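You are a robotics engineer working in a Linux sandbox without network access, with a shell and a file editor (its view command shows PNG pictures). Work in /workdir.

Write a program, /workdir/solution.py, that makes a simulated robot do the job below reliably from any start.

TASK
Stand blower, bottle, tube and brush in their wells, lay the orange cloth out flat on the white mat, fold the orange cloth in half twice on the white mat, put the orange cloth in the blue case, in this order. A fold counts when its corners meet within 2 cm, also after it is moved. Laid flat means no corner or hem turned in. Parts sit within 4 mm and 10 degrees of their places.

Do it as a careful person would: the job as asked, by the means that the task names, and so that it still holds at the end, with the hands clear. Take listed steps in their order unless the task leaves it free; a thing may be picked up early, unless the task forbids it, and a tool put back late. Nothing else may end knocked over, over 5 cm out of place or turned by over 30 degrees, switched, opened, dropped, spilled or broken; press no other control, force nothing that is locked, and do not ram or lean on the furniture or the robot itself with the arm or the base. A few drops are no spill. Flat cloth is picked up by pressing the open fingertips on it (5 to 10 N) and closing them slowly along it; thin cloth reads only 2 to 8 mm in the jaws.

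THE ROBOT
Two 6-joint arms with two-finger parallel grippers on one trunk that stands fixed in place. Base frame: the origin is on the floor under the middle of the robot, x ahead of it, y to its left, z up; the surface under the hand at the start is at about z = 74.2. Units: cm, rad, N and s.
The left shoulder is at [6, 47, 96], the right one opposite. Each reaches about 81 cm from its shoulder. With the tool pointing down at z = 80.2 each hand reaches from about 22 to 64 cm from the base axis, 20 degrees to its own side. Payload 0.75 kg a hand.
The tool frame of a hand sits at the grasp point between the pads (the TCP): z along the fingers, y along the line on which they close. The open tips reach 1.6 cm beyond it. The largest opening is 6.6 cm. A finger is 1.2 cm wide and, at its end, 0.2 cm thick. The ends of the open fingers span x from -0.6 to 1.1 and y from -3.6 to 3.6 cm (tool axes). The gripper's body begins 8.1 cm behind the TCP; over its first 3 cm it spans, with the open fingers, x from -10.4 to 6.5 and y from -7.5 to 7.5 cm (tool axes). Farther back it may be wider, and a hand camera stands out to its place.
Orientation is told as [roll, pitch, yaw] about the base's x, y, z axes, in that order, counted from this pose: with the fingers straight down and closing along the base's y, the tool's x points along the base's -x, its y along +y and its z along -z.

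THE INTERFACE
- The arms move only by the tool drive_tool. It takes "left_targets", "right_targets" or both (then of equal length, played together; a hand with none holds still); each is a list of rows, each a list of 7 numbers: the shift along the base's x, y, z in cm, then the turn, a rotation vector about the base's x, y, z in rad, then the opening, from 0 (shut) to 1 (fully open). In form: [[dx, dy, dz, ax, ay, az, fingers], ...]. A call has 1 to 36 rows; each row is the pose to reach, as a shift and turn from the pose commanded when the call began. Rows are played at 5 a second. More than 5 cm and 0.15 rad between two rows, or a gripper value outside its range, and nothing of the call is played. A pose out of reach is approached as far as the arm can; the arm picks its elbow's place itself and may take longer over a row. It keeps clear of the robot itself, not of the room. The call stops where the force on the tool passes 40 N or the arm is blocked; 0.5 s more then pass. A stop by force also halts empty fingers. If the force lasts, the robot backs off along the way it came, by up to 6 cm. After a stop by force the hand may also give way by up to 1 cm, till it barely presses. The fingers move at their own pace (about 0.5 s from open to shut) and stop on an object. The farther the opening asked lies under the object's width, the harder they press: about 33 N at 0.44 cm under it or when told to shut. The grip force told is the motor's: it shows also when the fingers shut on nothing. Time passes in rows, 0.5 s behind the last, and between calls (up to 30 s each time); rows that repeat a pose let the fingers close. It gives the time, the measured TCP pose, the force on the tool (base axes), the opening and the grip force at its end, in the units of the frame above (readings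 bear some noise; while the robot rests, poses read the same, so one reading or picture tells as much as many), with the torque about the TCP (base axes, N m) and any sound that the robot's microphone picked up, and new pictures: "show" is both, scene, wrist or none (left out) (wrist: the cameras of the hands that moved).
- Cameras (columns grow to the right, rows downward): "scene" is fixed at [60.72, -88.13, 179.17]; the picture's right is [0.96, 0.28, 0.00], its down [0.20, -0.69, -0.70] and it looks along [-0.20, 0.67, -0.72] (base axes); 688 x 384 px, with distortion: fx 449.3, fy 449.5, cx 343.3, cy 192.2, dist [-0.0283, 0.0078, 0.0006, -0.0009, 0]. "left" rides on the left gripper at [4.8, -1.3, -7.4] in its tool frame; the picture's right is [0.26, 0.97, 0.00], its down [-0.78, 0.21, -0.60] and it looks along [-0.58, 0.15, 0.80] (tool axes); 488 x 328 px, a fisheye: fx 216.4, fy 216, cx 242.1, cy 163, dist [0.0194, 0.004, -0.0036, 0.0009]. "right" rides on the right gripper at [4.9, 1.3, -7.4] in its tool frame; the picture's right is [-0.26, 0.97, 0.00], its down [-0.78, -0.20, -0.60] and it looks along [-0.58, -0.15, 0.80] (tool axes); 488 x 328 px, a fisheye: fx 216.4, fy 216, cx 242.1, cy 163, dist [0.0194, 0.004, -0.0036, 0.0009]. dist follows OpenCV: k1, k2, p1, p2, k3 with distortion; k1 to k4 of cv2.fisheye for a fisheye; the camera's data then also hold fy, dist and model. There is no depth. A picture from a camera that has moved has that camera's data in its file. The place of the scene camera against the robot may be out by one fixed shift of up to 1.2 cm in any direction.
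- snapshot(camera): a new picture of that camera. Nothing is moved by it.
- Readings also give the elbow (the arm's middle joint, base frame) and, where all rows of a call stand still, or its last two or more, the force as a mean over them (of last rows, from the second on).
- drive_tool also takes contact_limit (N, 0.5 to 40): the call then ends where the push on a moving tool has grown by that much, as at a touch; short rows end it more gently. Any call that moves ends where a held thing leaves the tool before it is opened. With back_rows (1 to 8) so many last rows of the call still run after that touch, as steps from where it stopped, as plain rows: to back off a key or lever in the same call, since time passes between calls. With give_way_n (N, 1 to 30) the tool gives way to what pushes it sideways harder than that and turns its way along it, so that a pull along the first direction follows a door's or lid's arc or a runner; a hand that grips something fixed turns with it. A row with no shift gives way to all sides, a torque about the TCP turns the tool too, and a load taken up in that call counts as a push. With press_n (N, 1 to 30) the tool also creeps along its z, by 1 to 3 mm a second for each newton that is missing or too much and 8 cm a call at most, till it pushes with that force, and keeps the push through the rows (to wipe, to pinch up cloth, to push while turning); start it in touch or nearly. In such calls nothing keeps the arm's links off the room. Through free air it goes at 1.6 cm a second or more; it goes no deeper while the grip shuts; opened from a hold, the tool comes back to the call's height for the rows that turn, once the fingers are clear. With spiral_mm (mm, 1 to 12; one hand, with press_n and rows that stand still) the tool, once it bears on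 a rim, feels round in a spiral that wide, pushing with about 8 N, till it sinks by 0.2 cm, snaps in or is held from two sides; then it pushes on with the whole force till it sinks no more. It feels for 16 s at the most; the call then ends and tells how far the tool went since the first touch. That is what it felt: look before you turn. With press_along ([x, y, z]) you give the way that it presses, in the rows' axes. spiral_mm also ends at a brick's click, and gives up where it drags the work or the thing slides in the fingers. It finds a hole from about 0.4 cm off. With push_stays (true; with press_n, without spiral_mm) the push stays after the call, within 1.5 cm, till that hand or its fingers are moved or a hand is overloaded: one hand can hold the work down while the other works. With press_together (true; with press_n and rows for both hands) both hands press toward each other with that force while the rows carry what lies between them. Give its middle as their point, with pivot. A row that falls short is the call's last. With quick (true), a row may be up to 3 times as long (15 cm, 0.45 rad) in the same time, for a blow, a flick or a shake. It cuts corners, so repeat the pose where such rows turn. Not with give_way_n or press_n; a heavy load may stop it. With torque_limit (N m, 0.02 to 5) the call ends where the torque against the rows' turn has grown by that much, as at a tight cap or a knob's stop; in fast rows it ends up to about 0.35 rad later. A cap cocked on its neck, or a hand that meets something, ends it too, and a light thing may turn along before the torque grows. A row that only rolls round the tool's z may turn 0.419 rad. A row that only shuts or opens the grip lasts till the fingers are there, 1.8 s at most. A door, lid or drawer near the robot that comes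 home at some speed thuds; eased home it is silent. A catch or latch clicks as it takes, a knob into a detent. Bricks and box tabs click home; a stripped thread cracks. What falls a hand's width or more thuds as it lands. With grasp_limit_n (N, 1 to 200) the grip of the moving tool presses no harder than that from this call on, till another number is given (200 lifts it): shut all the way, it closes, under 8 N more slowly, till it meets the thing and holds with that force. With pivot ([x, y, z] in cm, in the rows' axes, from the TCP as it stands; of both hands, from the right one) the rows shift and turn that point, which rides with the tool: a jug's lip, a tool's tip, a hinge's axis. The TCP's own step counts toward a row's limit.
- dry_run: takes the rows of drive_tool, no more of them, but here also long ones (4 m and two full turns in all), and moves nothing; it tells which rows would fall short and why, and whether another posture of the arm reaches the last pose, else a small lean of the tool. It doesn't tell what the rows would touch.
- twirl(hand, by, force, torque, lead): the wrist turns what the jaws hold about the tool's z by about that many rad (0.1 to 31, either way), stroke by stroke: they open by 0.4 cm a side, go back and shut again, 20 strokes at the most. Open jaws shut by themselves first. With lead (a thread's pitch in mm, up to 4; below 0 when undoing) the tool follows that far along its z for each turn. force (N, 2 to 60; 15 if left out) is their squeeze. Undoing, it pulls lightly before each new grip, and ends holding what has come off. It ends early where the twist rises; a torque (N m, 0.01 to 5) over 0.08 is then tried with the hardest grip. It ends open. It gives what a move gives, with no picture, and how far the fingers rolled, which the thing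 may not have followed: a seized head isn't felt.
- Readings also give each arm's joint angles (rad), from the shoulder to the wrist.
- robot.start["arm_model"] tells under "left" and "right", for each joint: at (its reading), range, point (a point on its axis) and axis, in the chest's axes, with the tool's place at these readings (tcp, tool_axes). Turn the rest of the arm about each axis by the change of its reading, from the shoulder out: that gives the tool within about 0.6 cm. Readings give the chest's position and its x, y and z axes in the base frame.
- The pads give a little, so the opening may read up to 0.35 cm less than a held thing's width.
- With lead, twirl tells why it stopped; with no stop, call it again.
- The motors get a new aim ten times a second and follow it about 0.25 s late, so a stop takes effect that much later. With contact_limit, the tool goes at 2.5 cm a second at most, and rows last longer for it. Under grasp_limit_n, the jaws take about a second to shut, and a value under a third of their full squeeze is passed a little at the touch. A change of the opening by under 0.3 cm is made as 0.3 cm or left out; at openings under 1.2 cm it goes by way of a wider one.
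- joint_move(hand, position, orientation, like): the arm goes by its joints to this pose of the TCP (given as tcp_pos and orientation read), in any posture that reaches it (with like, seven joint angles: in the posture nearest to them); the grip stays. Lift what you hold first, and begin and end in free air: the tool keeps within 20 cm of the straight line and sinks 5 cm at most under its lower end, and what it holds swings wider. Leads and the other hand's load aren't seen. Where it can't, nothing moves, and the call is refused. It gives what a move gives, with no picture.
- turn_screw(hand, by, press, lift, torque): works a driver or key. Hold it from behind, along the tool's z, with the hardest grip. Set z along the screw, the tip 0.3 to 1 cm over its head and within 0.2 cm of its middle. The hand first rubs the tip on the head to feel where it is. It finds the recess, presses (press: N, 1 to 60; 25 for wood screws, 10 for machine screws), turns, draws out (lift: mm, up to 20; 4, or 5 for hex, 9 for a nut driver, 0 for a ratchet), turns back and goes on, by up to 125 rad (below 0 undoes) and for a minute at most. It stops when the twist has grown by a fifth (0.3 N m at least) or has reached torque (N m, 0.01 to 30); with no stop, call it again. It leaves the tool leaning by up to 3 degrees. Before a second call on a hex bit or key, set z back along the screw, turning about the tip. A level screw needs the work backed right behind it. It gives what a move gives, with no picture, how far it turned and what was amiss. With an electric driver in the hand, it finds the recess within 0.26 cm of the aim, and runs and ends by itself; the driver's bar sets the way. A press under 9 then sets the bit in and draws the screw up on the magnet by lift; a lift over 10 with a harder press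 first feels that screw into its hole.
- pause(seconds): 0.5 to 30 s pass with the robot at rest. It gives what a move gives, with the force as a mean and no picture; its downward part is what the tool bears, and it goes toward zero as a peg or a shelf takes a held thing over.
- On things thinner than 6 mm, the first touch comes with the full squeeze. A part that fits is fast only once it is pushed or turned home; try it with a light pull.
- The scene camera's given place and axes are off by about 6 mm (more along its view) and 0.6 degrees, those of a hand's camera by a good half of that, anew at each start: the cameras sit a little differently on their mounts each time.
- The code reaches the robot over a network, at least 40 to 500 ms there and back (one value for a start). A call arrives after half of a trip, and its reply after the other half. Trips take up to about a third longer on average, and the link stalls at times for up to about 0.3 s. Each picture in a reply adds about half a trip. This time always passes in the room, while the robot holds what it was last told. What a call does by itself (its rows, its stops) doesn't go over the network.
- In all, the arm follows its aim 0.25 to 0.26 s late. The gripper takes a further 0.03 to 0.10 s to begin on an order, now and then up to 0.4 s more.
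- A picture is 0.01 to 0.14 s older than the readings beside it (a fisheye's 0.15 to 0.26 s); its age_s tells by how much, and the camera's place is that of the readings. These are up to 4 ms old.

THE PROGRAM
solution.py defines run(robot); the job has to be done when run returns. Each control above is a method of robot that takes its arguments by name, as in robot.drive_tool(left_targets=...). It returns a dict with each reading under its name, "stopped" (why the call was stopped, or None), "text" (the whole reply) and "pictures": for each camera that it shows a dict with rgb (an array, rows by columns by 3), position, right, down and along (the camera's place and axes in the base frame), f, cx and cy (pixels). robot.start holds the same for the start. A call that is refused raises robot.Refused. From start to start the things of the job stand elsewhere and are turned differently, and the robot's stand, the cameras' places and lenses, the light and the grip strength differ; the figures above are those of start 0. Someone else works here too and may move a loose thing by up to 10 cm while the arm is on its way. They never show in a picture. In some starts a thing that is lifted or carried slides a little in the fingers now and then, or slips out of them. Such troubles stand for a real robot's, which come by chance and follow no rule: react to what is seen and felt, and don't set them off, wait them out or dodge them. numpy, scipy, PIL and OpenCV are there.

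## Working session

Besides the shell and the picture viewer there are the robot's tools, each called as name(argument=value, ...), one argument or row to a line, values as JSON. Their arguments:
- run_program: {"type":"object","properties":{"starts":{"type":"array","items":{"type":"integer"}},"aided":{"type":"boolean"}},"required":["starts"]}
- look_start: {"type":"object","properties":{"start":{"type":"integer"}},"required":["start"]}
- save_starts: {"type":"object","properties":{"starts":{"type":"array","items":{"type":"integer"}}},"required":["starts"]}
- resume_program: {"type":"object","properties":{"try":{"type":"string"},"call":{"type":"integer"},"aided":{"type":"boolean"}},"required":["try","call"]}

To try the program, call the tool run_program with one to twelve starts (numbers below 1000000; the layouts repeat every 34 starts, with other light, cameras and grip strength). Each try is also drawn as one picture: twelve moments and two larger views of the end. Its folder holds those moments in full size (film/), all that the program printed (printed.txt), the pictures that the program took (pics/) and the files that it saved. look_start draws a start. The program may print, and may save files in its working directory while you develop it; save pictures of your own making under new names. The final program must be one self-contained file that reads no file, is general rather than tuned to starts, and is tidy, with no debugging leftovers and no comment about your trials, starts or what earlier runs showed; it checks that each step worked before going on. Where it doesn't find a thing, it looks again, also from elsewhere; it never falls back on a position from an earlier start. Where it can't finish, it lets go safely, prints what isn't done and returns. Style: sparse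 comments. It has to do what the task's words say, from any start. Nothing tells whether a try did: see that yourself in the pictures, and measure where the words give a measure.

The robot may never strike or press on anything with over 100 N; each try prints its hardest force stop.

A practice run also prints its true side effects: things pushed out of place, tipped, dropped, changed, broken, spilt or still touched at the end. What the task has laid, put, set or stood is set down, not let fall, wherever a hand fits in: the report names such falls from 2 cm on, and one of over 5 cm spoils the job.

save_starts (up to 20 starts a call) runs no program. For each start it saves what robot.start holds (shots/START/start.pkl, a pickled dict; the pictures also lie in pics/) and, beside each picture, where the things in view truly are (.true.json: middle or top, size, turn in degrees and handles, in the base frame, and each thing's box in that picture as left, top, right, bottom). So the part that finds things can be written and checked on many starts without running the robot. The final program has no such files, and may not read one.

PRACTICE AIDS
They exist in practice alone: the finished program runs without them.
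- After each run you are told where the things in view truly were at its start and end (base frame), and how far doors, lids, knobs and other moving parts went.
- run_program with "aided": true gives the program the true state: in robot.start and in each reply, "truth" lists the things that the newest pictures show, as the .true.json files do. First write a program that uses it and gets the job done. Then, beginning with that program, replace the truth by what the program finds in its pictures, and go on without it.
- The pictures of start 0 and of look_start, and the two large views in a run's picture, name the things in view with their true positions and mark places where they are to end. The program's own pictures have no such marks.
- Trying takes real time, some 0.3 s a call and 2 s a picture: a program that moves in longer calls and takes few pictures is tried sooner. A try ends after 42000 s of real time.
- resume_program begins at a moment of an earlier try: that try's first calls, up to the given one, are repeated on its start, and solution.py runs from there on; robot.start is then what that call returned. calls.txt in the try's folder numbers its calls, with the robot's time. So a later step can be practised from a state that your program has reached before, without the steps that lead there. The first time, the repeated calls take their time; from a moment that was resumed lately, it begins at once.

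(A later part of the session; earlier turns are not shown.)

View /workdir/v/a.png

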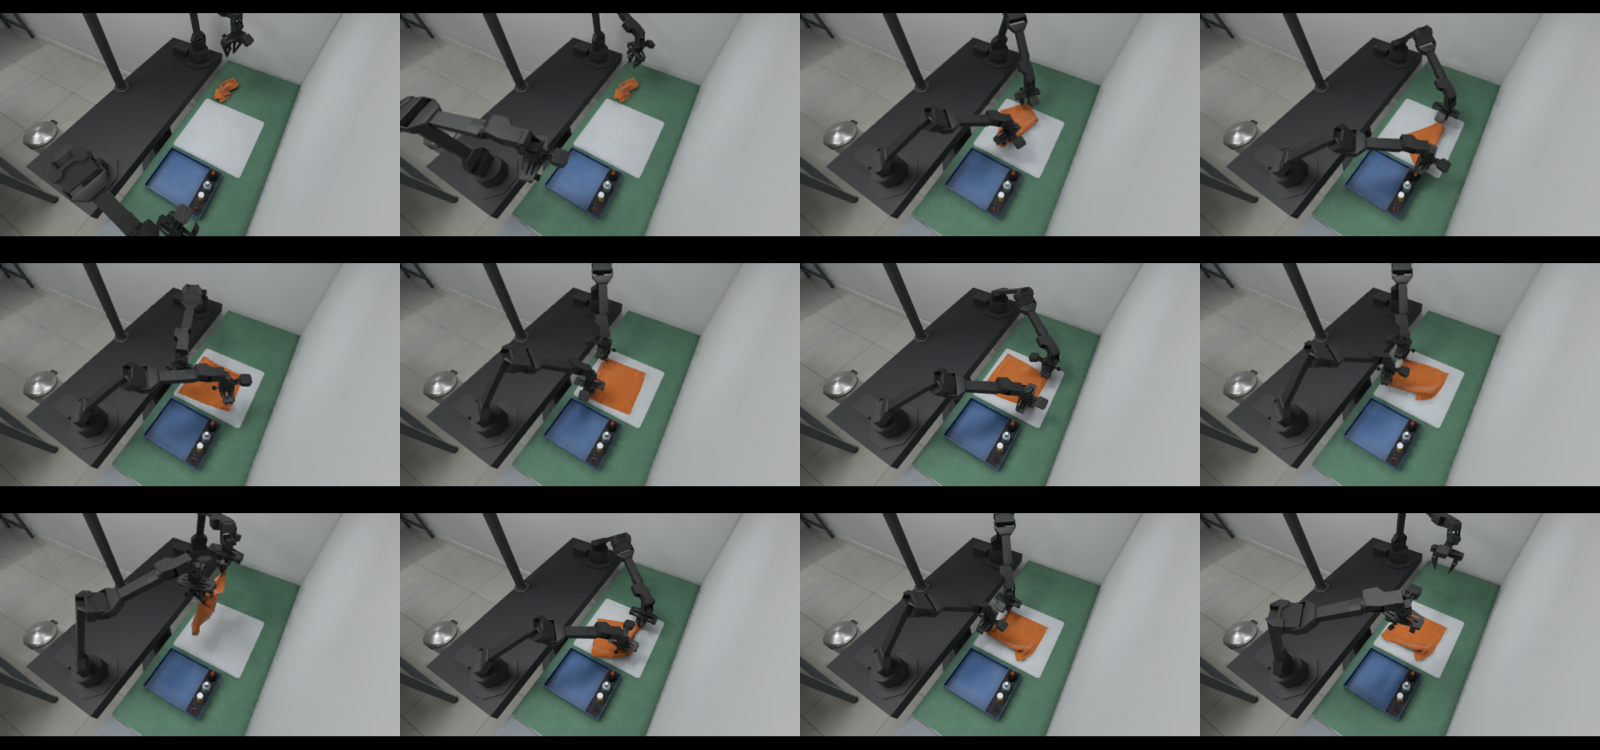

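```bash
cd /workdir && python3 - <<'EOF'
def sub(f,a,b):
    s=open(f).read(); assert s.count(a)==1,(f,a,s.count(a)); open(f,'w').write(s.replace(a,b))
sub('src/f_cloth.py','''        log("  hang", ct(self))  #D
''','''        log("  hang", ct(self)); HOOK(self, hold, along, way)  #D
''')
EOF
cat >> dev.py <<'EOF'
def HOOK(*a): pass
def zoom(c,tag,p,half=60):
    v=c.scene(); u=v.project(p).astype(int); im=cv2.copyMakeBorder(v.rgb,half,half,half,half,0)[u[1]:u[1]+2*half,u[0]:u[0]+2*half]
    im=cv2.resize(im,(328,328),interpolation=cv2.INTER_CUBIC); cv2.putText(im,f'{len(NOTES)} {tag}',(5,20),0,.6,(255,255,0),2); SNAPS.append(im); sheet(SNAPS,"sheet.png",5,.65)
EOF
sed -i 's/sheet(SNAPS,"sheet.png",6,.55)/sheet(SNAPS,"sheet.png",5,.65)/' dev.py
cat > e19.py <<'EOF'
def HOOK(c,hold,along,way):
    for k in range(2):
        c.call('pause',seconds=1.5); zoom(c,'wait',c.mat.point(0,0,20)) if k else c.scene(); log('   wait',c.left.tip,c.right.tip,ct(c))
    h=hold(0,33); m=sum(p for p,_ in h.values())/2
    def turned(t): return {a:(m+rot(UP*t)@(p-m),cl+t) for a,(p,cl) in h.items()}
    along(turned(-.35),turned(-.7)); zoom(c,'turned',c.mat.point(0,0,20)); snap(c,'t',*c.arms); log('   turned',ct(c)); along(turned(-.35),h)
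def run(robot):
    e=Exp(robot,'/workdir/runs/029_start3/packed')
    def body(c):
        c.cloth_at=c.mat.point(-2,0); far=1
        for kind,how in (('top',(0,4.5)),('top',(0,4.5))):
            o=c.see_cloth()
            a,b=[max(o.vertices,key=lambda v:(v.point-o.centre)@[far,s,0]) for s in (1,-1)]
            plan=c.lay_plan(o,a,b)
            log('lay',kind,how,[g.rank for g in plan[0].values()])
            try: c.lay(*plan,True,how)
            except Lost as ex: log('LOST',ex); c.drop_safely()
            far=-far
        c.see_cloth()
    record(e.c,robot,body)
EOF
sed -i 's/snap(self, how, \*self.arms)  #D/snap(self, how)  #D/' src/f_cloth.py
./build.sh e19.py
cat > both.py <<'EOF'
from lib import *
import sys
d=sorted(glob.glob('runs/*'))[-1]; N=load(d+'/notes.pkl') if os.path.exists(d+'/notes.pkl') else []
parts=[]
if N:
    sheet([draw_note(n,0,316,24,label=str(i)) for i,n in enumerate(N)],'v/c.png',5); parts.append(cv2.imread('v/c.png'))
if os.path.exists(d+'/sheet.png'): parts.append(cv2.imread(d+'/sheet.png'))
W=max(p.shape[1] for p in parts)
cv2.imwrite('v/a.png',np.vstack([cv2.copyMakeBorder(x,0,0,0,W-x.shape[1],0) for x in parts]))
print(d); print(''.join(l[:210].rstrip()+'\n' for l in open(d+'/log.txt')))
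EOF
```

```text
(no output)
```

resume_program(
  try="031_start3",
  call=359,
  aided=true,
)

```text
start 3: the program ran to its end; ended at 631 s after 13 calls; force stops 0; side effects: ck cloth is still touched; picture: runs/033_start3/film.png
truly, at the start (base frame, cm): black air blower middle [65.7, 27.0, 79.4], turned -166.0 degrees; white spray bottle middle [56.9, 35.1, 79.1], turned 154.0 degrees; yellow swab tube middle [44.6, 55.5, 78.2], turned 93.0 degrees; red keyboard brush middle [54.5, 29.1, 78.6], turned -87.0 degrees; orange cloth middle [31.4, 35.8, 75.7], its own corners [[27.6, 35.3, 74.1], [34.2, 29.2, 74.1], [34.2, 30.2, 76.7], [34.9, 48.3, 74.2]], 24% lying open; white mat top [43.5, 6.0, 74.2], turned -90.0 degrees; blue case top [37.0, -27.5, 74.4], turned -90.0 degrees; blue case middle [40.2, -27.5, 75.5], turned -90.0 degrees
truly, at the end (base frame, cm): black air blower middle [51.3, -19.9, 79.8], turned 75.0 degrees; white spray bottle middle [51.5, -26.3, 79.5], turned 95.0 degrees; yellow swab tube middle [51.3, -31.6, 78.6], turned 29.0 degrees; red keyboard brush middle [51.4, -36.6, 79.0], turned -137.0 degrees; orange cloth middle [37.2, 6.8, 95.0], its own corners [[41.3, -3.5, 105.2], [41.3, 16.4, 104.9], [38.5, 21.4, 82.1], [39.3, -5.4, 82.7]], 20% lying open; white mat top [43.5, 6.0, 74.2], turned -90.0 degrees; blue case top [36.8, -27.9, 74.4], turned -90.0 degrees; blue case middle [40.0, -27.9, 75.5], turned -90.0 degrees
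FAILED OutOfReach('the left hand cannot reach [ 45.  14. 109.]')
```

```bash
cd /workdir; python3 both.py
```

```text
runs/033_start3
SEEN 0 609.4 area 775 True (0.9, 76.7) 0:0.00*3 1:0.84*0 2:0.71 3:0.16*2
lay top (0, 4.5) [0, 0]
  down [ 0.19 -0.13  0.1  74.42  5.9 ] [ 0.31  0.02  0.25 74.51  7.3 ]
  pinched [(0.23, 31.5), (0.2, 31.1)] 621.4 own [[55.5, -6.0, 74.3], [55.4, 16.3, 74.3], [26.7, 20.1, 75.0], [28.6, -7.0, 74.6]] open 0.87 top 75.9
  hang own [[41.3, -3.5, 105.2], [41.3, 16.4, 104.9], [39.1, 21.2, 82.1], [39.4, -5.0, 82.7]] open 0.2 top 107.5
   wait [ 39.14  15.72 106.34] [ 39.06  -3.55 106.07] own [[41.3, -3.5, 105.2], [41.3, 16.4, 104.9], [39.0, 21.3, 82.1], [39.4, -5.4, 82.7]] open 0.2 top 107.5
   wait [ 39.14  15.72 106.34] [ 39.06  -3.55 106.07] own [[41.3, -3.5, 105.2], [41.3, 16.4, 104.9], [38.5, 21.4, 82.1], [39.3, -5.4, 82.7]] open 0.2 top 107.5
FAILED 630.4 n draw
    stopped = self.trace(routes, **options)
  File "solution.py", line 626, in trace
    return self.follow(paths, grips, rest, **options)
           ~~~~~~~~~~~^^^^^^^^^^^^^^^^^^^^^^^^^^^^^^^
  File "solution.py", line 582, in follow
    plans = {arm: arm.rows([path[i] for i in part], openings[arm][part]) for arm, path in paths.items()}
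                  ~~~~~~~~^^^^^^^^^^^^^^^^^^^^^^^^^^^^^^^^^^^^^^^^^^^^^^
  File "solution.py", line 533, in rows
    raise OutOfReach(f"the {self.name} hand cannot reach {np.round(p)}")
<run_path>.OutOfReach: the left hand cannot reach [ 45.  14. 109.]
```

View /workdir/v/a.png

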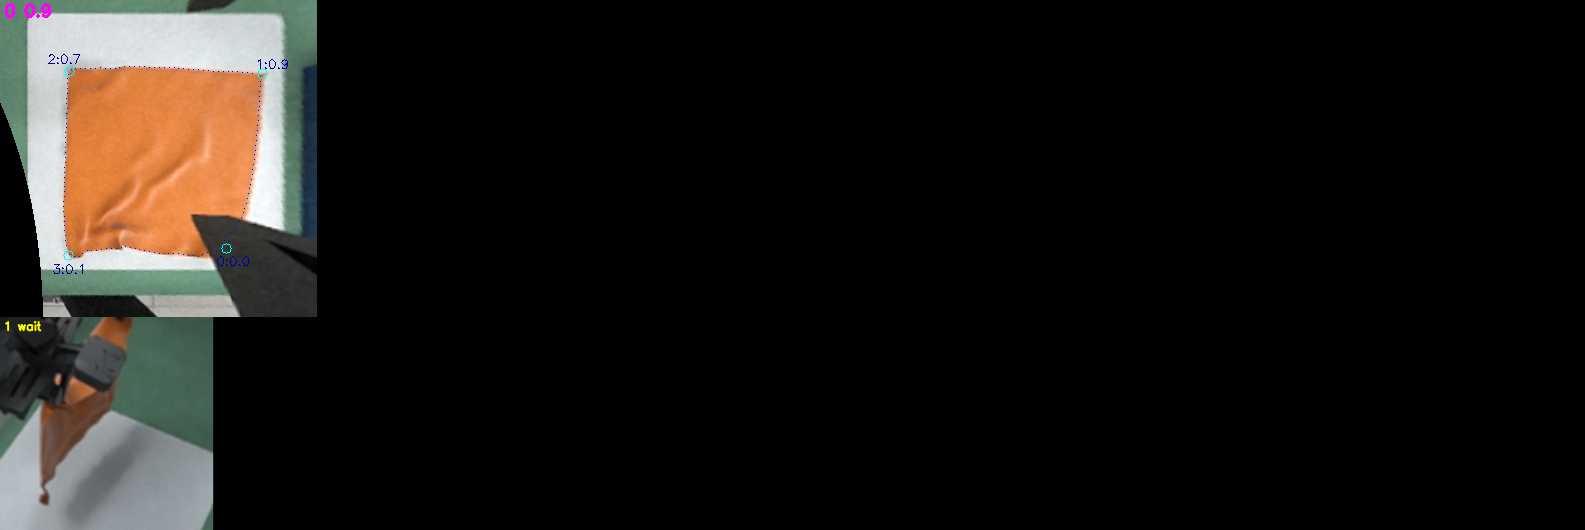

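```bash
cd /workdir && python3 - <<'EOF'
def sub(f,a,b):
    s=open(f).read(); assert s.count(a)==1,(f,a,s.count(a)); open(f,'w').write(s.replace(a,b))
F='src/f_cloth.py'
s=open(F).read()
a=s.index('        end = way * SIDE / 2\n'); b=s.index('        snap(self, how)')
s=s[:a]+'''        ahead = middle[0]
        near, far = max(19.5 - ahead, -28), min(68.5 - ahead, FAR_WALL - 9)
        start, end = (near, min(far - 2, 17.5, near + 41)) if way > 0 else (far, max(-17.5, far - 41))
        log("  path", start, end)  #D
        along(hold(start, 31))
        along(*[hold(start + share * (end - start), z) for share, z in ((0.12, 27.5), (0.3, 23), (0.5, 17), (0.9, 4), (1, 0.6))], step=STEP)
'''+s[b:]
open(F,'w').write(s)
sub(F,"self.mat.point(-2.5, 0)","self.mat.centre")
EOF
cat >> dev.py <<'EOF'
STEP=2.0
def lay_exp(robot,variants,far=1,name='029_start3'):
    e=Exp(robot,f'/workdir/runs/{name}/packed')
    def body(c):
        global STEP
        c.cloth_at=c.mat.point(-2,0)
        for far,kind,how,STEP in variants:
            o=c.see_cloth()
            a,b=[max(o.vertices,key=lambda v:(v.point-o.centre)@[far,s,0]) for s in (1,-1)]
            cg=c.corner_grips
            if kind=='side': c.corner_grips=lambda arm,o,v,t:cg(arm,o,v,np.array([-far,0,0.]))
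            plan=c.lay_plan(o,a,b); c.__dict__.pop('corner_grips',0)
            log('lay',far,kind,how,[g.rank for g in plan[0].values()])
            try: c.lay(*plan,True,how)
            except Lost as ex: log('LOST',ex); c.drop_safely()
        c.see_cloth()
    record(e.c,robot,body)
EOF
cat > e19.py <<'EOF'
def run(robot):
    lay_exp(robot,[(1,'top',(0,4.5),2),(-1,'top',(0,4.5),2),(1,'side',(4.5,0),2),(-1,'side',(4.5,0),2)])
EOF
./build.sh e19.py
```

```text
(no output)
```

resume_program(
  try="031_start3",
  call=359,
  aided=true,
)

```text
start 3: the program ran to its end; ended at 771 s after 75 calls; force stops 0; side effects: none; picture: runs/034_start3/film.png
truly, at the start (base frame, cm): black air blower middle [65.7, 27.0, 79.4], turned -166.0 degrees; white spray bottle middle [56.9, 35.1, 79.1], turned 154.0 degrees; yellow swab tube middle [44.6, 55.5, 78.2], turned 93.0 degrees; red keyboard brush middle [54.5, 29.1, 78.6], turned -87.0 degrees; orange cloth middle [31.4, 35.8, 75.7], its own corners [[27.6, 35.3, 74.1], [34.2, 29.2, 74.1], [34.2, 30.2, 76.7], [34.9, 48.3, 74.2]], 24% lying open; white mat top [43.5, 6.0, 74.2], turned -90.0 degrees; blue case top [37.0, -27.5, 74.4], turned -90.0 degrees; blue case middle [40.2, -27.5, 75.5], turned -90.0 degrees
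truly, at the end (base frame, cm): black air blower middle [51.3, -19.9, 79.8], turned 75.0 degrees; white spray bottle middle [51.5, -26.3, 79.5], turned 95.0 degrees; yellow swab tube middle [51.3, -31.6, 78.6], turned 29.0 degrees; red keyboard brush middle [51.4, -36.6, 79.0], turned -137.0 degrees; orange cloth middle [40.6, 6.3, 74.8], its own corners [[50.4, -7.6, 74.4], [54.8, 20.6, 74.9], [25.9, 19.1, 74.6], [26.9, -4.8, 74.4]], 83% lying open; white mat top [43.5, 6.0, 74.2], turned -90.0 degrees; blue case top [36.8, -27.9, 74.4], turned -90.0 degrees; blue case middle [40.0, -27.9, 75.5], turned -90.0 degrees
```

```bash
cd /workdir; python3 both.py | grep -v "  down"
```

```text
runs/034_start3
SEEN 0 609.4 area 775 True (0.9, 76.7) 0:0.00*3 1:0.83*0 2:0.68 3:0.14*2
lay 1 top (0, 4.5) [0, 0]
  pinched [(0.23, 33.1), (0.23, 29.5)] 621.3 own [[54.6, -7.3, 74.3], [55.5, 16.2, 74.3], [26.8, 20.2, 74.9], [27.1, -5.8, 74.3]] open 0.87 top 76.1
  hang own [[43.2, -4.1, 104.4], [43.9, 16.4, 105.1], [40.7, 21.1, 82.1], [42.7, -4.3, 82.8]] open 0.2 top 107.6
  path -23.89 17.11
SEEN 1 644.6 area 842 True (0.98, 75.7) 0:0.05*3 1:0.82*0 2:0.89*1 3:0.69*2
lay -1 top (0, 4.5) [0, 0]
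  pinched [(0.25, 17.0), (0.0, 12.5)] 663.1 own [[58.8, -9.9, 74.4], [61.0, 19.7, 74.9], [32.2, 17.6, 74.3], [31.3, -5.3, 74.3]] open 0.9 top 76.4
LOST the cloth did not come between the fingers
SEEN 2 679.4 area 836 True (0.97, 75.3) 0:0.89*3 1:0.80*0 2:0.84*1 3:0.79*2
lay 1 side (4.5, 0) [0, 3]
  closing None [0.25, 1.0]
  pinched [(0.25, 13.7), (0.23, 16.9)] 706.2 own [[58.1, -8.1, 74.3], [61.1, 16.2, 74.3], [32.9, 20.1, 74.3], [32.2, -8.8, 74.3]] open 0.91 top 75.8
  hang own [[42.3, -6.2, 104.7], [43.2, 17.0, 104.3], [37.7, 18.3, 82.1], [39.7, -9.2, 84.9]] open 0.19 top 107.5
  path -23.89 17.11
SEEN 3 730.0 area 794 True (0.93, 76.9) 0:0.90*3 1:0.00 2:0.51*1 3:0.90*2
lay -1 side (4.5, 0) [0, 0]
  closing None [0.33, 0.45]
  pinched [(0.25, 17.3), (0.25, 17.4)] 742.7 own [[62.6, -7.5, 74.7], [60.7, 20.2, 74.6], [32.0, 14.9, 74.3], [34.9, -7.3, 74.3]] open 0.87 top 76.4
  hang own [[41.2, -5.7, 82.5], [44.3, 18.9, 82.5], [43.8, 15.0, 105.2], [43.2, -2.4, 104.6]] open 0.19 top 108.2
  path 22.5 -17.5
SEEN 4 771.1 area 696 True (0.83, 77.6) 0:0.56 1:0.00*3 2:0.79*0 3:0.73*1 4:0.52*2
```

View /workdir/v/a.png

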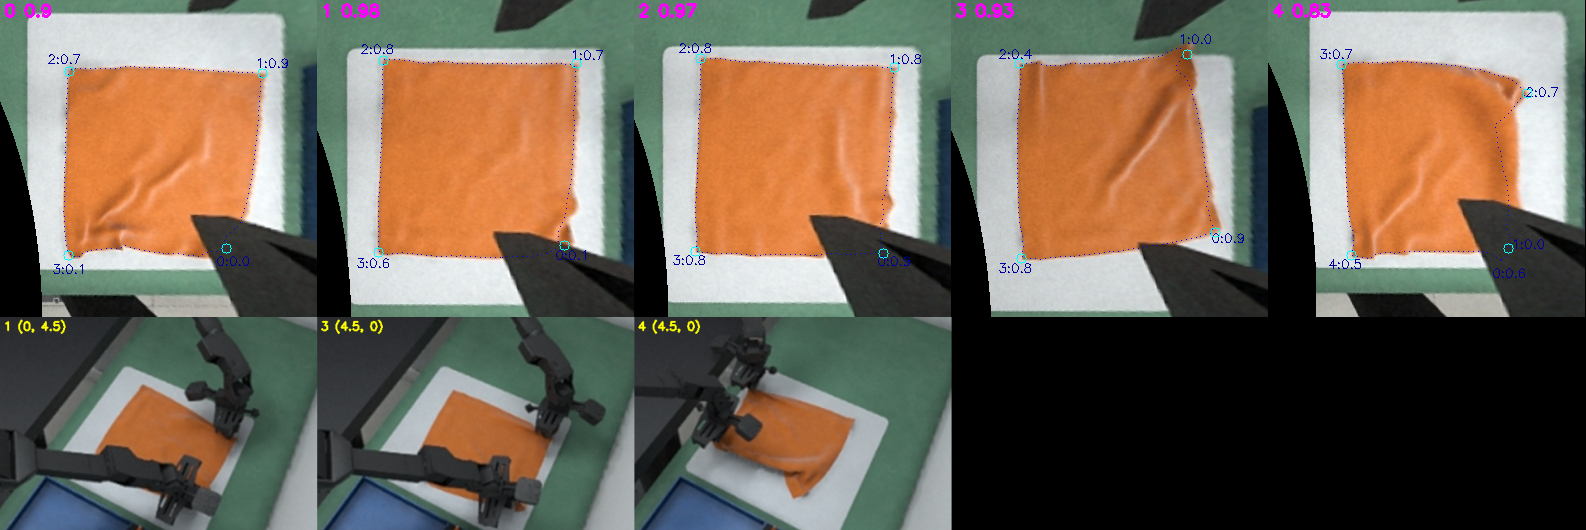

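```bash
cd /workdir && python3 - <<'EOF'
def sub(f,a,b):
    s=open(f).read(); assert s.count(a)==1,(f,a,s.count(a)); open(f,'w').write(s.replace(a,b))
s=open('src/e_outline.py').read()
a=s.index('    def box(self):')
s=s[:a]+'''    def quad(self):
        """Where straight lines fitted to the four sides meet, counterclockwise from the near right."""
        corners = at_height(cv2.boxPoints(cv2.minAreaRect(self.points[:, :2].astype(np.float32))), MAT_Z)
        middle = corners.mean(0)
        corners = np.array(sorted(corners, key=lambda corner: bearing(corner - middle)))
        for _ in range(2):
            lines = []
            for a, b in zip(corners, np.roll(corners, -1, 0)):
                share, inside = (self.points - a) @ (b - a) / norm(b - a) ** 2, cross(unit(b - a), self.points - a)
                near = self.points[(np.abs(share - 0.5) < 0.42) & (inside < 4)]
                if len(near) < 8:
                    return corners
                fit = cv2.fitLine(near[:, :2].astype(np.float32), cv2.DIST_L1, 0, 0.01, 0.01).ravel()
                lines.append((at_height(fit[2:], MAT_Z), at_height(fit[:2], 0.0)))
            corners = np.array([p + u * cross(q - p, v) / (cross(u, v) + 1e-6) for (p, u), (q, v) in zip(lines[-1:] + lines, lines)])
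        return corners

    def sides(self):
        """The lengths of the right, far, left and near side."""
        return norm(np.roll(self.quad(), -1, 0) - self.quad())

    def dents(self):
        """How far the outline falls short of its four corners, and of its sides at the most."""
        corners = self.quad()
        along = np.vstack([np.linspace(a, b, 21)[2:-2] for a, b in zip(corners, np.roll(corners, -1, 0))])
        return -self.depth(corners), -self.depth(along).min()
'''
open('src/e_outline.py','w').write(s)
EOF
./build.sh e19.py; cat > t.py <<'EOF'
from lib import *
for r in ('031','032','034'):
    for n in load(f'runs/{r}_start3/notes.pkl'):
        if n['open']<.8: continue
        o=Outline(n['views'],n['centre']); q=o.quad()
        print(r,n['open'],n['top'],round(o.area),o.sides(),*o.dents(),np.array([norm(n['own']-p).min() for p in q]))
EOF
python3 t.py; grep -n snapshot runs/034_start3/calls.txt | tail -18 | head -8
```

```text
031 0.87 77.3 752 [29.93 23.65 27.48 28.45] [ 0.22  0.86 -0.52  0.04] 0.45648131039438655 [0.2  1.49 2.46 0.98]
031 0.9 76.7 774 [28.06 29.95 27.49 26.89] [2.57 0.88 0.22 0.44] 1.4770234543820708 [2.04 0.87 1.54 1.89]
032 0.9 76.7 776 [27.72 29.96 28.02 26.75] [2.59 0.87 0.89 0.72] 1.328003937091782 [1.94 0.77 1.63 1.61]
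032 0.98 75.8 842 [29.62 29.04 29.25 28.78] [1.98 0.55 0.05 0.61] 1.3479355292586899 [1.91 0.27 0.53 1.  ]
032 0.8 77.8 677 [27.57 21.16 30.15 26.58] [0.48 1.6  0.75 0.7 ] 1.2591809056022745 [1.6  8.93 1.14 0.66]
032 0.81 77.5 693 [28.99 23.87 28.4  24.56] [0.35 1.7  0.39 0.65] 1.3477256274268545 [3.86 5.78 0.52 0.69]
034 0.9 76.7 776 [27.8  29.97 27.95 26.73] [2.59 0.86 0.89 0.68] 1.3564600390237278 [1.98 0.79 1.62 1.62]
034 0.98 75.7 843 [29.36 29.69 29.41 28.13] [ 1.57  0.73 -0.04  0.58] 0.8578819073757856 [1.88 0.55 0.66 0.75]
034 0.97 75.3 836 [28.5  29.34 29.73 28.34] [0.33 0.42 0.08 0.78] 0.4224195018297176 [0.46 0.21 0.61 0.54]
034 0.93 76.9 793 [27.89 26.03 29.65 30.05] [0.85 0.78 0.52 1.04] 1.043501370776749 [0.72 0.94 0.77 0.84]
034 0.83 77.6 696 [27.53 24.58 29.6  24.02] [-0.01  1.04  0.87  0.37] 1.3048569588909136 [0.39 5.19 1.14 0.51]
346:346 587.5 s snapshot
355:355 604.5 s snapshot
356:356 604.6 s snapshot
358:358 606.4 s snapshot
359:359 606.5 s snapshot
361:361 609.5 s snapshot
362:362 609.6 s snapshot
371:371 635.1 s snapshot
```

```bash
cd /workdir && cat > src/g_fold.py <<'EOF'


# ---------------------------------------------------------------- folding the cloth and putting it away

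class Folder(Spreader):
    """A fold is made by hanging the cloth from its middle line and laying it down, which lines the halves up by itself."""

    def fold(self, grips, end, way, height, travel, **pressure):
        """Both hands hang the cloth and draw it along way until the middle between them is at end."""
        self.pinch(grips, **pressure)
        snap(self, "pinched", *self.arms)  #D
        first, line = (self.left.tip + self.right.tip) / 2, self.left.tip - self.right.tip
        turn = wrap(bearing(way) + np.pi / 2 - bearing(line), np.pi)
        leans = {arm: grip.lean for arm, grip in grips.items()}

        def along(*places, **options):
            self.draw({arm: [(at_height(point, MAT_Z + z) + arm.side * 0.49 * rot(UP * share * turn) @ (line * [1, 1, 0]), grip.closing + share * turn)
                             for point, z, share in places] for arm, grip in grips.items()}, leans=leans, **options)

        along((first, height, 0), (end - travel * way, height, 1), step=1.5, rest=4)
        log("  hang", ct(self), hands_gap(self.left.pose, self.right.pose), [a.opening for a in grips]); snap(self, "hang")  #D
        self.cloth_at = end - 5 * way
        along(*[(end - share * travel * way, z, 1) for share, z in ((0.92, 14.5), (0.7, 11.5), (0.2, 4), (0, 1.1))], step=1.5)
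        log("  down", ct(self), hands_gap(self.left.pose, self.right.pose)); snap(self, "down", self.right)  #D
        self.release(dict.fromkeys(grips, 4 * way), leans)

    def first_fold(self, outline):
        near_right, far_right, far_left, near_left = outline.quad()
        middles = (near_left + far_left) / 2, (near_right + far_right) / 2
        across = unit(middles[0] - middles[1])
        grips = {arm: Grip(middle - 2 * arm.side * across, bearing(across) - arm.side * np.pi / 2, 4.0) for arm, middle in zip(self.arms, middles)}
        if not all(self.can_take(arm, grip) for arm, grip in grips.items()):
            raise OutOfReach("the cloth's sides are out of reach")
        x, y = self.mat.local([44.0, 2.0])
        self.fold(grips, self.mat.point(np.clip(x, -3.5, 8), np.clip(y, -3, 3)), self.mat.R[:, 0], 17, 20)

    def second_fold(self, outline):
        near_right, far_right, far_left, near_left = outline.quad()
        near, far = (near_left + near_right) / 2, (far_left + far_right) / 2
        along = unit(far - near)
        grips = {self.left: Grip(far - INSET[0] * along, bearing(along) + np.pi / 2, 4.5),
                 self.right: Grip(near + INSET[1] * along, bearing(along) - np.pi / 2, 4.5, lean=0.58 * along)}
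        if not all(self.can_take(arm, grip) for arm, grip in grips.items()):
            raise OutOfReach("the cloth's middle is out of reach")
        middle = np.mean([grip.point for grip in grips.values()], 0)
        self.fold(grips, middle - 10 * self.mat.R[:, 1], -self.mat.R[:, 1], 19, 21, press=8, squeeze=200)
EOF
sed -i "s/else Spreader,robot,name)/else Folder,robot,name)/" dev.py
cat >> dev.py <<'EOF'
INSET=(2,3)
def pairs(c):
    o=np.array(truth(c,'cloth')['own_corners']); return np.array([norm(o[i]-o[j]) for i,j in ((0,1),(1,2),(2,3),(3,0),(0,2),(1,3))])
def seen(c,h=37):
    o=c.see_cloth(h); log('   sides',o.sides(),*o.dents(),'pairs',pairs(c),ct(c)); return o
EOF
cat > e20.py <<'EOF'
def run(robot):
    e=Exp(robot,'/workdir/runs/029_start3/packed')
    def body(c):
        c.cloth_at=c.mat.point(2,0)
        c.first_fold(seen(c)); c.second_fold(seen(c)); seen(c,27)
    record(e.c,robot,body)
EOF
./build.sh e20.py; sed -n '371,392p' runs/034_start3/calls.txt
```

```text
371 635.1 s snapshot
372 636.7 s drive_tool
373 640.0 s drive_tool
374 644.6 s drive_tool
375 644.7 s snapshot
376 644.8 s snapshot
377 649.1 s drive_tool
378 650.7 s drive_tool
379 651.9 s drive_tool
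380 653.3 s drive_tool
381 654.5 s drive_tool
382 655.7 s drive_tool
383 657.1 s drive_tool
384 658.3 s drive_tool
385 659.5 s drive_tool
386 660.9 s drive_tool
387 663.1 s drive_tool
388 664.7 s drive_tool
389 666.7 s drive_tool
390 668.5 s drive_tool
391 675.5 s drive_tool
392 679.4 s drive_tool
```

resume_program(
  try="034_start3",
  call=374,
  aided=true,
)

```text
start 3: the program ran to its end; ended at 699 s after 32 calls; force stops 0; side effects: none; picture: runs/035_start3/film.png
truly, at the start (base frame, cm): black air blower middle [65.7, 27.0, 79.4], turned -166.0 degrees; white spray bottle middle [56.9, 35.1, 79.1], turned 154.0 degrees; yellow swab tube middle [44.6, 55.5, 78.2], turned 93.0 degrees; red keyboard brush middle [54.5, 29.1, 78.6], turned -87.0 degrees; orange cloth middle [31.4, 35.8, 75.7], its own corners [[27.6, 35.3, 74.1], [34.2, 29.2, 74.1], [34.2, 30.2, 76.7], [34.9, 48.3, 74.2]], 24% lying open; white mat top [43.5, 6.0, 74.2], turned -90.0 degrees; blue case top [37.0, -27.5, 74.4], turned -90.0 degrees; blue case middle [40.2, -27.5, 75.5], turned -90.0 degrees
truly, at the end (base frame, cm): black air blower middle [51.3, -19.9, 79.8], turned 75.0 degrees; white spray bottle middle [51.5, -26.3, 79.5], turned 95.0 degrees; yellow swab tube middle [51.3, -31.6, 78.6], turned 29.0 degrees; red keyboard brush middle [51.4, -36.6, 79.0], turned -137.0 degrees; orange cloth middle [38.5, 2.4, 74.5], its own corners [[32.4, -12.9, 74.3], [31.9, 16.9, 74.3], [31.8, 16.9, 74.9], [33.5, -11.6, 74.7]], 49% lying open; white mat top [43.5, 6.0, 74.2], turned -90.0 degrees; blue case top [36.8, -27.9, 74.4], turned -90.0 degrees; blue case middle [40.0, -27.9, 75.5], turned -90.0 degrees
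FAILED Lost('the cloth did not come between the fingers')
```

```bash
cd /workdir; python3 both.py
```

```text
runs/035_start3
SEEN 0 646.0 area 842 True (0.98, 75.7) 0:0.05*3 1:0.79*0 2:0.81*1 3:0.56*2
   sides [29.3  29.54 29.5  28.18] [1.62 0.67 0.01 0.63] 0.83 pairs [29.41 29.21 28.23 27.57 41.52 39.32] own [[60.5, -9.4, 74.5], [61.1, 20.0, 74.8], [31.9, 20.7, 74.8], [33.0, -7.5, 74.3]] open 0.98 top 75.7
  down [-0.1  -0.15  0.39 74.33 10.  ] [ 0.19  0.08 -0.28 74.36  8.4 ]
  pinched [(0.25, 14.5), (0.23, 17.7)] 657.9 own [[58.9, -9.4, 74.4], [59.3, 20.1, 74.6], [33.3, 20.7, 74.9], [34.2, -7.8, 74.3]] open 0.89 top 76.6
  hang own [[24.2, -11.8, 78.3], [24.4, 17.4, 78.1], [23.3, 17.6, 78.3], [23.8, -10.9, 79.8]] open 0.1 top 93.2 2.93 [0.25, 0.23]
  down own [[31.4, -12.5, 74.3], [31.1, 17.4, 74.3], [30.7, 17.5, 74.7], [32.2, -11.3, 74.6]] open 0.48 top 76.9 2.72
SEEN 1 677.6 area 427 True (0.5, 75.8) 0:0.88*0 1:0.71 2:0.84 3:0.67*1
   sides [14.41 29.08 15.   29.8 ] [0.93 0.29 0.27 0.77] 0.74 pairs [29.8   0.58 28.74  1.45 29.81 28.73] own [[31.3, -12.4, 74.3], [31.0, 17.4, 74.3], [30.7, 17.4, 74.8], [32.2, -11.3, 74.6]] open 0.5 top 75.8
  down [ 0.15 -0.17 -0.33 74.46  9.1 ] [-0.12  0.25 -0.32 79.19  8.6 ]
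  pinched [(0.25, 33.3), (0.0, 25.9)] 693.6 own [[32.9, -12.6, 74.3], [32.7, 16.4, 74.3], [32.4, 16.5, 74.9], [33.8, -11.3, 74.7]] open 0.46 top 76.3
FAILED 699.2 fold(seen(c)); seen(c,27)
                           ~~~~~~~~~~~~~^^^^^^^^^
  File "solution.py", line 1847, in second_fold
    self.fold(grips, middle - 10 * self.mat.R[:, 1], -self.mat.R[:, 1], 19, 21, press=8, squeeze=200)
    ~~~~~~~~~^^^^^^^^^^^^^^^^^^^^^^^^^^^^^^^^^^^^^^^^^^^^^^^^^^^^^^^^^^^^^^^^^^^^^^^^^^^^^^^^^^^^^^^^
  File "solution.py", line 1811, in fold
    self.pinch(grips, **pressure)
    ~~~~~~~~~~^^^^^^^^^^^^^^^^^^^
  File "solution.py", line 1636, in pinch
    raise Lost("the cloth did not come between the fingers")
<run_path>.Lost: the cloth did not come between the fingers
```

View /workdir/v/a.png

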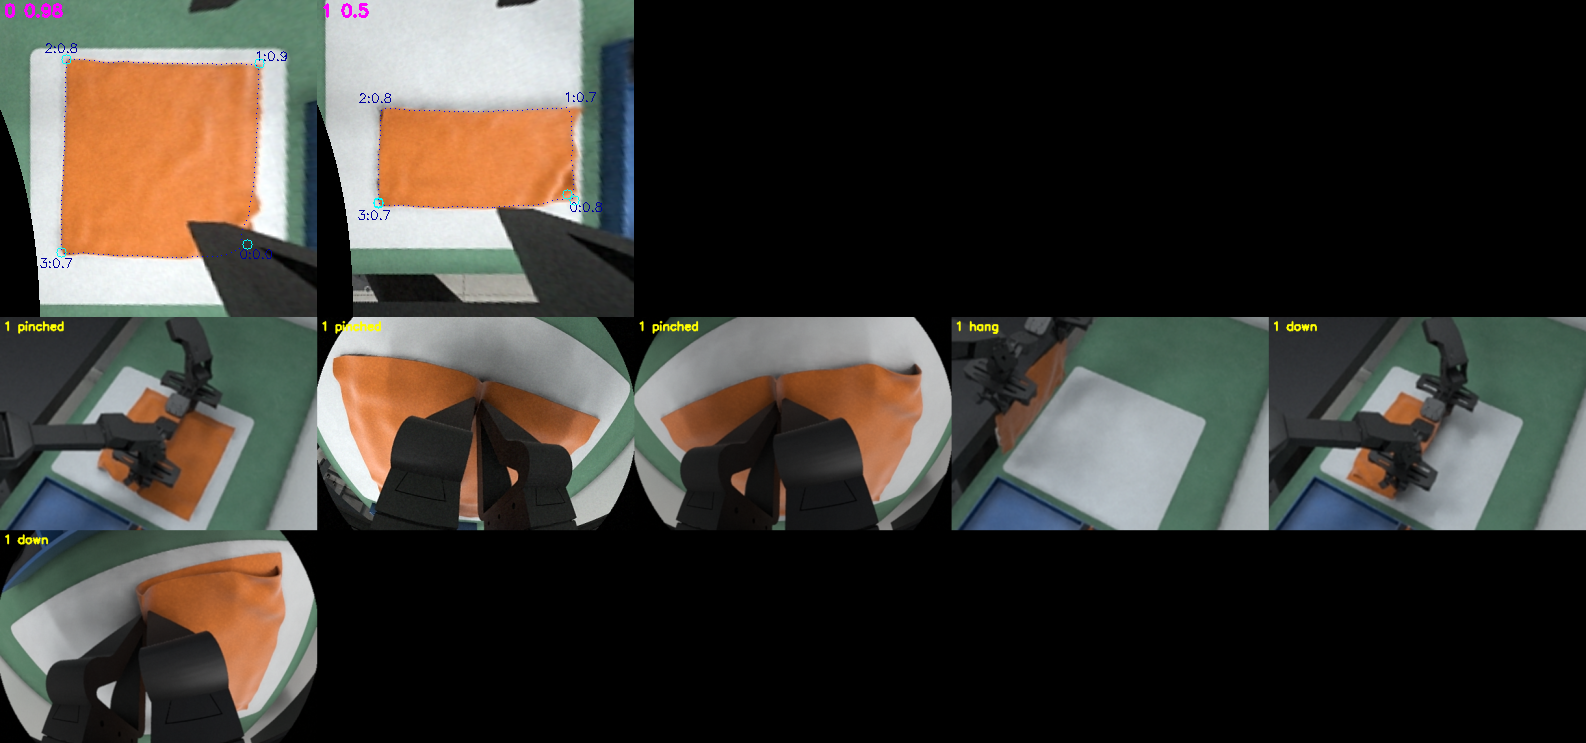

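```bash
cd /workdir && ls runs/035_start3/film runs/035_start3/pics | tr '\n' ' '; tail -14 runs/035_start3/calls.txt; python3 -c "
from lib import *
fs=sorted(glob.glob('runs/035_start3/film/*.png'))
im=cv2.imread('runs/035_start3/film.png')[:,:,::-1]; print(im.shape)
sheet([im[im.shape[0]//2:]],'v/a.png',1)"
```

```text
runs/035_start3/film: 00_606s.png 01_606s.png 02_640s.png 03_640s.png 04_658s.png 05_658s.png 06_665s.png 07_665s.png 08_670s.png 09_670s.png 10_699s.png 11_699s.png  runs/035_start3/pics: 428_left.json 428_left.png 429_right.json 429_right.png 435_scene.json 435_scene.png 436_left.json 436_left.png 437_right.json 437_right.png 439_scene.json 439_scene.png 441_scene.json 441_scene.png 442_right.json 442_right.png 446_left.json 446_left.png 447_right.json 447_right.png 393 677.6 s drive_tool
394 677.7 s snapshot
395 677.8 s snapshot
396 682.5 s drive_tool
397 683.7 s drive_tool
398 684.5 s drive_tool
399 685.9 s drive_tool
400 687.2 s drive_tool
401 688.6 s drive_tool
402 690.0 s drive_tool
403 693.6 s drive_tool
404 695.0 s drive_tool
405 697.4 s drive_tool
406 699.2 s drive_tool
(1000, 1280, 3)
```

View /workdir/v/a.png

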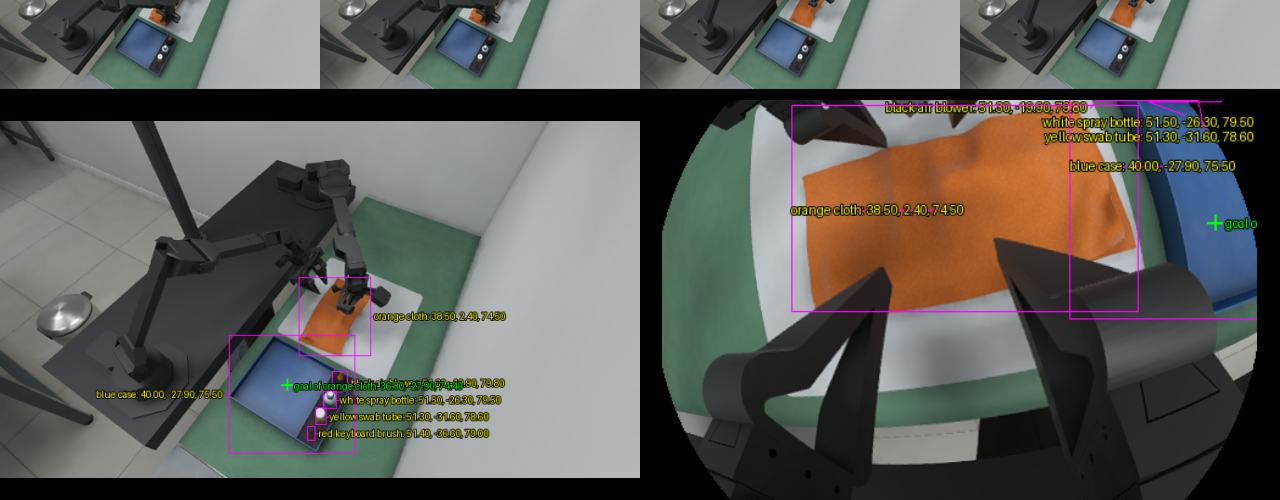

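```bash
cd /workdir && cat > t.py <<'EOF'
from lib import *
import json
c=restore(Folder,None,'runs/029_start3/packed')
S=load('runs/029_start3/shots.pkl')
def pic(f):
    j=json.load(open(f[:-3]+'json')); j['rgb']=cv2.imread(f)[:,:,::-1].copy(); return View(j)
sc=pic('runs/035_start3/pics/435_scene.png').placed(*c.scene_pose)
N=load('runs/035_start3/notes.pkl')
ims=[]
for v in [sc]+N[1]['views']:
    im=v.rgb.copy()
    for x,z,col in ((20,83.3,(255,0,0)),(18,80,(255,255,0)),(22,86,(0,255,255))):
        for p in v.project(np.array([[x,y,z] for y in np.arange(-66,67,3)])): cv2.circle(im,tuple(p.astype(int).tolist()),1,col,-1)
    ims.append(im[:,:488])
sheet(ims,'v/a.png',3)
print(c.left.points[:2],c.right.points[:2])
EOF
python3 t.py
```

```text
[[ 6.   47.02 91.18]
 [ 6.   47.02 95.99]] [[  5.98 -46.98  91.19]
 [  5.98 -46.98  95.99]]
```

View /workdir/v/a.png

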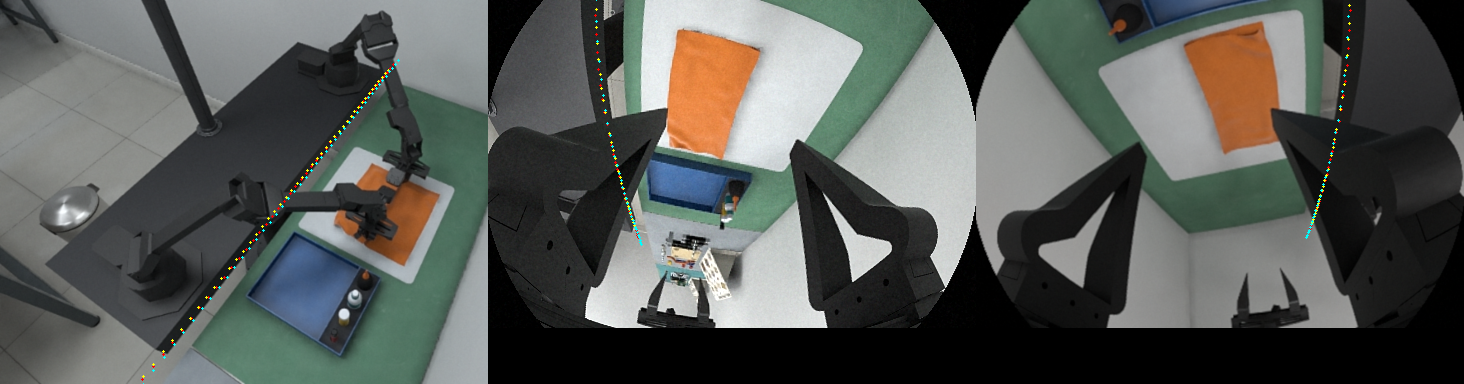

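```bash
cd /workdir && python3 - <<'EOF'
def sub(f,a,b):
    s=open(f).read(); assert s.count(a)==1,(f,a,s.count(a)); open(f,'w').write(s.replace(a,b))
sub('src/a_core.py','UP = np.array','STAND_X, STAND_Z = 18.0, 83.4  # the front edge of the plate that carries the arms\nUP = np.array')
sub('src/d_items.py','(-7.5, 7.5), (-8.1, -20))','(-7.5, 7.5), (-8.1, -12, -16, -20))')
sub('src/d_items.py','''        """How far the hand's body keeps from the table, the case and the walls."""''','''        """How far the hand's body keeps from the table, the case, the walls and the robot's stand."""''')
sub('src/d_items.py','''        return min(FAR_WALL - x.max(), SIDE_WALL - y.max(), np.min(corners[:, 2] - below))''','''        stand = np.maximum(corners[:, 0] - STAND_X, corners[:, 2] - STAND_Z)
        return min(FAR_WALL - x.max(), SIDE_WALL - y.max(), np.min(corners[:, 2] - below), stand.min())''')
sub('src/f_cloth.py','max(19.5 - ahead, -28), min(68.5 - ahead, FAR_WALL - 9)','max(STAND_X + 4.5 - ahead, -28), min(66.5 - ahead, FAR_WALL - 9)')
sub('src/g_fold.py','''        x, y = self.mat.local([44.0, 2.0])
        self.fold(grips, self.mat.point(np.clip(x, -3.5, 8), np.clip(y, -3, 3)), self.mat.R[:, 0], 17, 20)''','''        x, y = self.mat.local([49.0, 5.5])
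        self.fold(grips, self.mat.point(np.clip(x, -5, 16), np.clip(y, -3.5, 3.5)), self.mat.R[:, 0], 17, 20)''')
sub('src/g_fold.py','''        middle = np.mean([grip.point''','''        log("gap", hands_gap(*[g.pose for g in grips.values()]), [self.room(g.pose) for g in grips.values()], [g.pose[1][:, 2] for g in grips.values()])  #D
        middle = np.mean([grip.point''')
sub('src/g_fold.py','''        snap(self, "pinched", *self.arms)  #D\n''','')
EOF
./build.sh e20.py
```

```text
(no output)
```

resume_program(
  try="034_start3",
  call=374,
  aided=true,
)

```text
start 3: the program ran to its end; ended at 714 s after 38 calls; force stops 0; side effects: none; picture: runs/036_start3/film.png
truly, at the start (base frame, cm): black air blower middle [65.7, 27.0, 79.4], turned -166.0 degrees; white spray bottle middle [56.9, 35.1, 79.1], turned 154.0 degrees; yellow swab tube middle [44.6, 55.5, 78.2], turned 93.0 degrees; red keyboard brush middle [54.5, 29.1, 78.6], turned -87.0 degrees; orange cloth middle [31.4, 35.8, 75.7], its own corners [[27.6, 35.3, 74.1], [34.2, 29.2, 74.1], [34.2, 30.2, 76.7], [34.9, 48.3, 74.2]], 24% lying open; white mat top [43.5, 6.0, 74.2], turned -90.0 degrees; blue case top [37.0, -27.5, 74.4], turned -90.0 degrees; blue case middle [40.2, -27.5, 75.5], turned -90.0 degrees
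truly, at the end (base frame, cm): black air blower middle [51.3, -19.9, 79.8], turned 75.0 degrees; white spray bottle middle [51.5, -26.3, 79.5], turned 95.0 degrees; yellow swab tube middle [51.3, -31.6, 78.6], turned 29.0 degrees; red keyboard brush middle [51.4, -36.6, 79.0], turned -137.0 degrees; orange cloth middle [46.4, 2.4, 75.2], its own corners [[52.3, 8.0, 74.3], [53.3, 13.2, 77.3], [35.4, 7.1, 74.6], [38.2, 5.1, 75.0]], 35% lying open; white mat top [43.5, 6.0, 74.2], turned -90.0 degrees; blue case top [36.8, -27.9, 74.4], turned -90.0 degrees; blue case middle [40.0, -27.9, 75.5], turned -90.0 degrees
```

```bash
cd /workdir; python3 both.py
```

```text
runs/036_start3
SEEN 0 646.0 area 842 True (0.98, 75.7) 0:0.05*3 1:0.78*0 2:0.81*1 3:0.65*2
   sides [29.27 29.53 29.5  28.22] [1.63 0.66 0.01 0.65] 0.85 pairs [29.41 29.21 28.23 27.57 41.52 39.32] own [[60.5, -9.4, 74.5], [61.1, 20.0, 74.8], [31.9, 20.7, 74.8], [33.0, -7.5, 74.3]] open 0.98 top 75.7
  down [ 0.01 -0.11  0.12 74.35  8.5 ] [ 0.03  0.08 -0.07 74.27  7.  ]
  pinched [(0.25, 17.6), (0.23, 17.6)] 656.6 own [[58.9, -9.5, 74.4], [59.4, 20.2, 74.7], [33.5, 20.8, 74.8], [34.3, -7.7, 74.3]] open 0.89 top 76.6
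  hang own [[29.1, -9.7, 78.2], [28.6, 19.3, 77.7], [27.2, 19.4, 77.9], [28.8, -8.8, 79.9]] open 0.11 top 93.1 2.58 [0.25, 0.23]
  down own [[36.6, -9.9, 74.3], [36.2, 19.9, 74.3], [35.8, 20.0, 74.7], [37.4, -8.8, 74.6]] open 0.48 top 77.0 3.9
SEEN 1 674.9 area 425 True (0.5, 75.8) 0:0.79*0 1:0.68 2:0.61 3:0.75*1
   sides [14.29 28.94 14.87 29.79] [0.97 0.13 0.23 0.75] 0.77 pairs [29.8   0.65 28.74  1.5  29.91 28.63] own [[36.5, -9.9, 74.3], [36.1, 19.9, 74.3], [35.7, 20.0, 74.8], [37.3, -8.7, 74.7]] open 0.5 top 75.8
gap 1.68 [(7.3750335696526435), (1.5122255118819226)] [([ 0.12,  0.  , -0.99]), ([ 0.56,  0.  , -0.83])]
  down [ 0.05 -0.12 -0.29 74.5  11.2 ] [ 0.36  0.39 -0.64 74.64  7.3 ]
  down [ 0.17 -0.07 -0.3  74.47  9.6 ] [ 0.03  0.07 -0.25 74.67  8.1 ]
  pinched [(0.2, 32.7), (0.2, 33.3)] 694.0 own [[35.5, -8.1, 74.3], [37.3, 19.7, 74.3], [36.2, 18.2, 75.0], [36.1, -6.3, 74.6]] open 0.46 top 76.4
  hang own [[51.8, 10.8, 74.3], [47.9, 17.5, 74.3], [34.7, 17.9, 79.5], [38.1, 16.4, 78.9]] open 0.13 top 93.1 6.86 [0.2, 0.2]
  down own [[52.3, 7.9, 74.3], [53.1, 13.5, 77.0], [35.4, 8.1, 74.3], [38.2, 5.6, 75.3]] open 0.32 top 79.4 1.55
SEEN 2 714.1 area 279 True (0.35, 79.3) 0:0.66 1:0.02 2:0.75 3:0.60*2
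   sides [14.97 19.64 23.17 12.99] [ 0.4   0.51  2.77 -0.23] 1.54 pairs [ 6.09 19.1   3.46 14.41 16.93 17.29] own [[52.3, 8.0, 74.3], [53.3, 13.2, 77.3], [35.4, 7.1, 74.6], [38.2, 5.1, 75.0]] open 0.35 top 79.3
```

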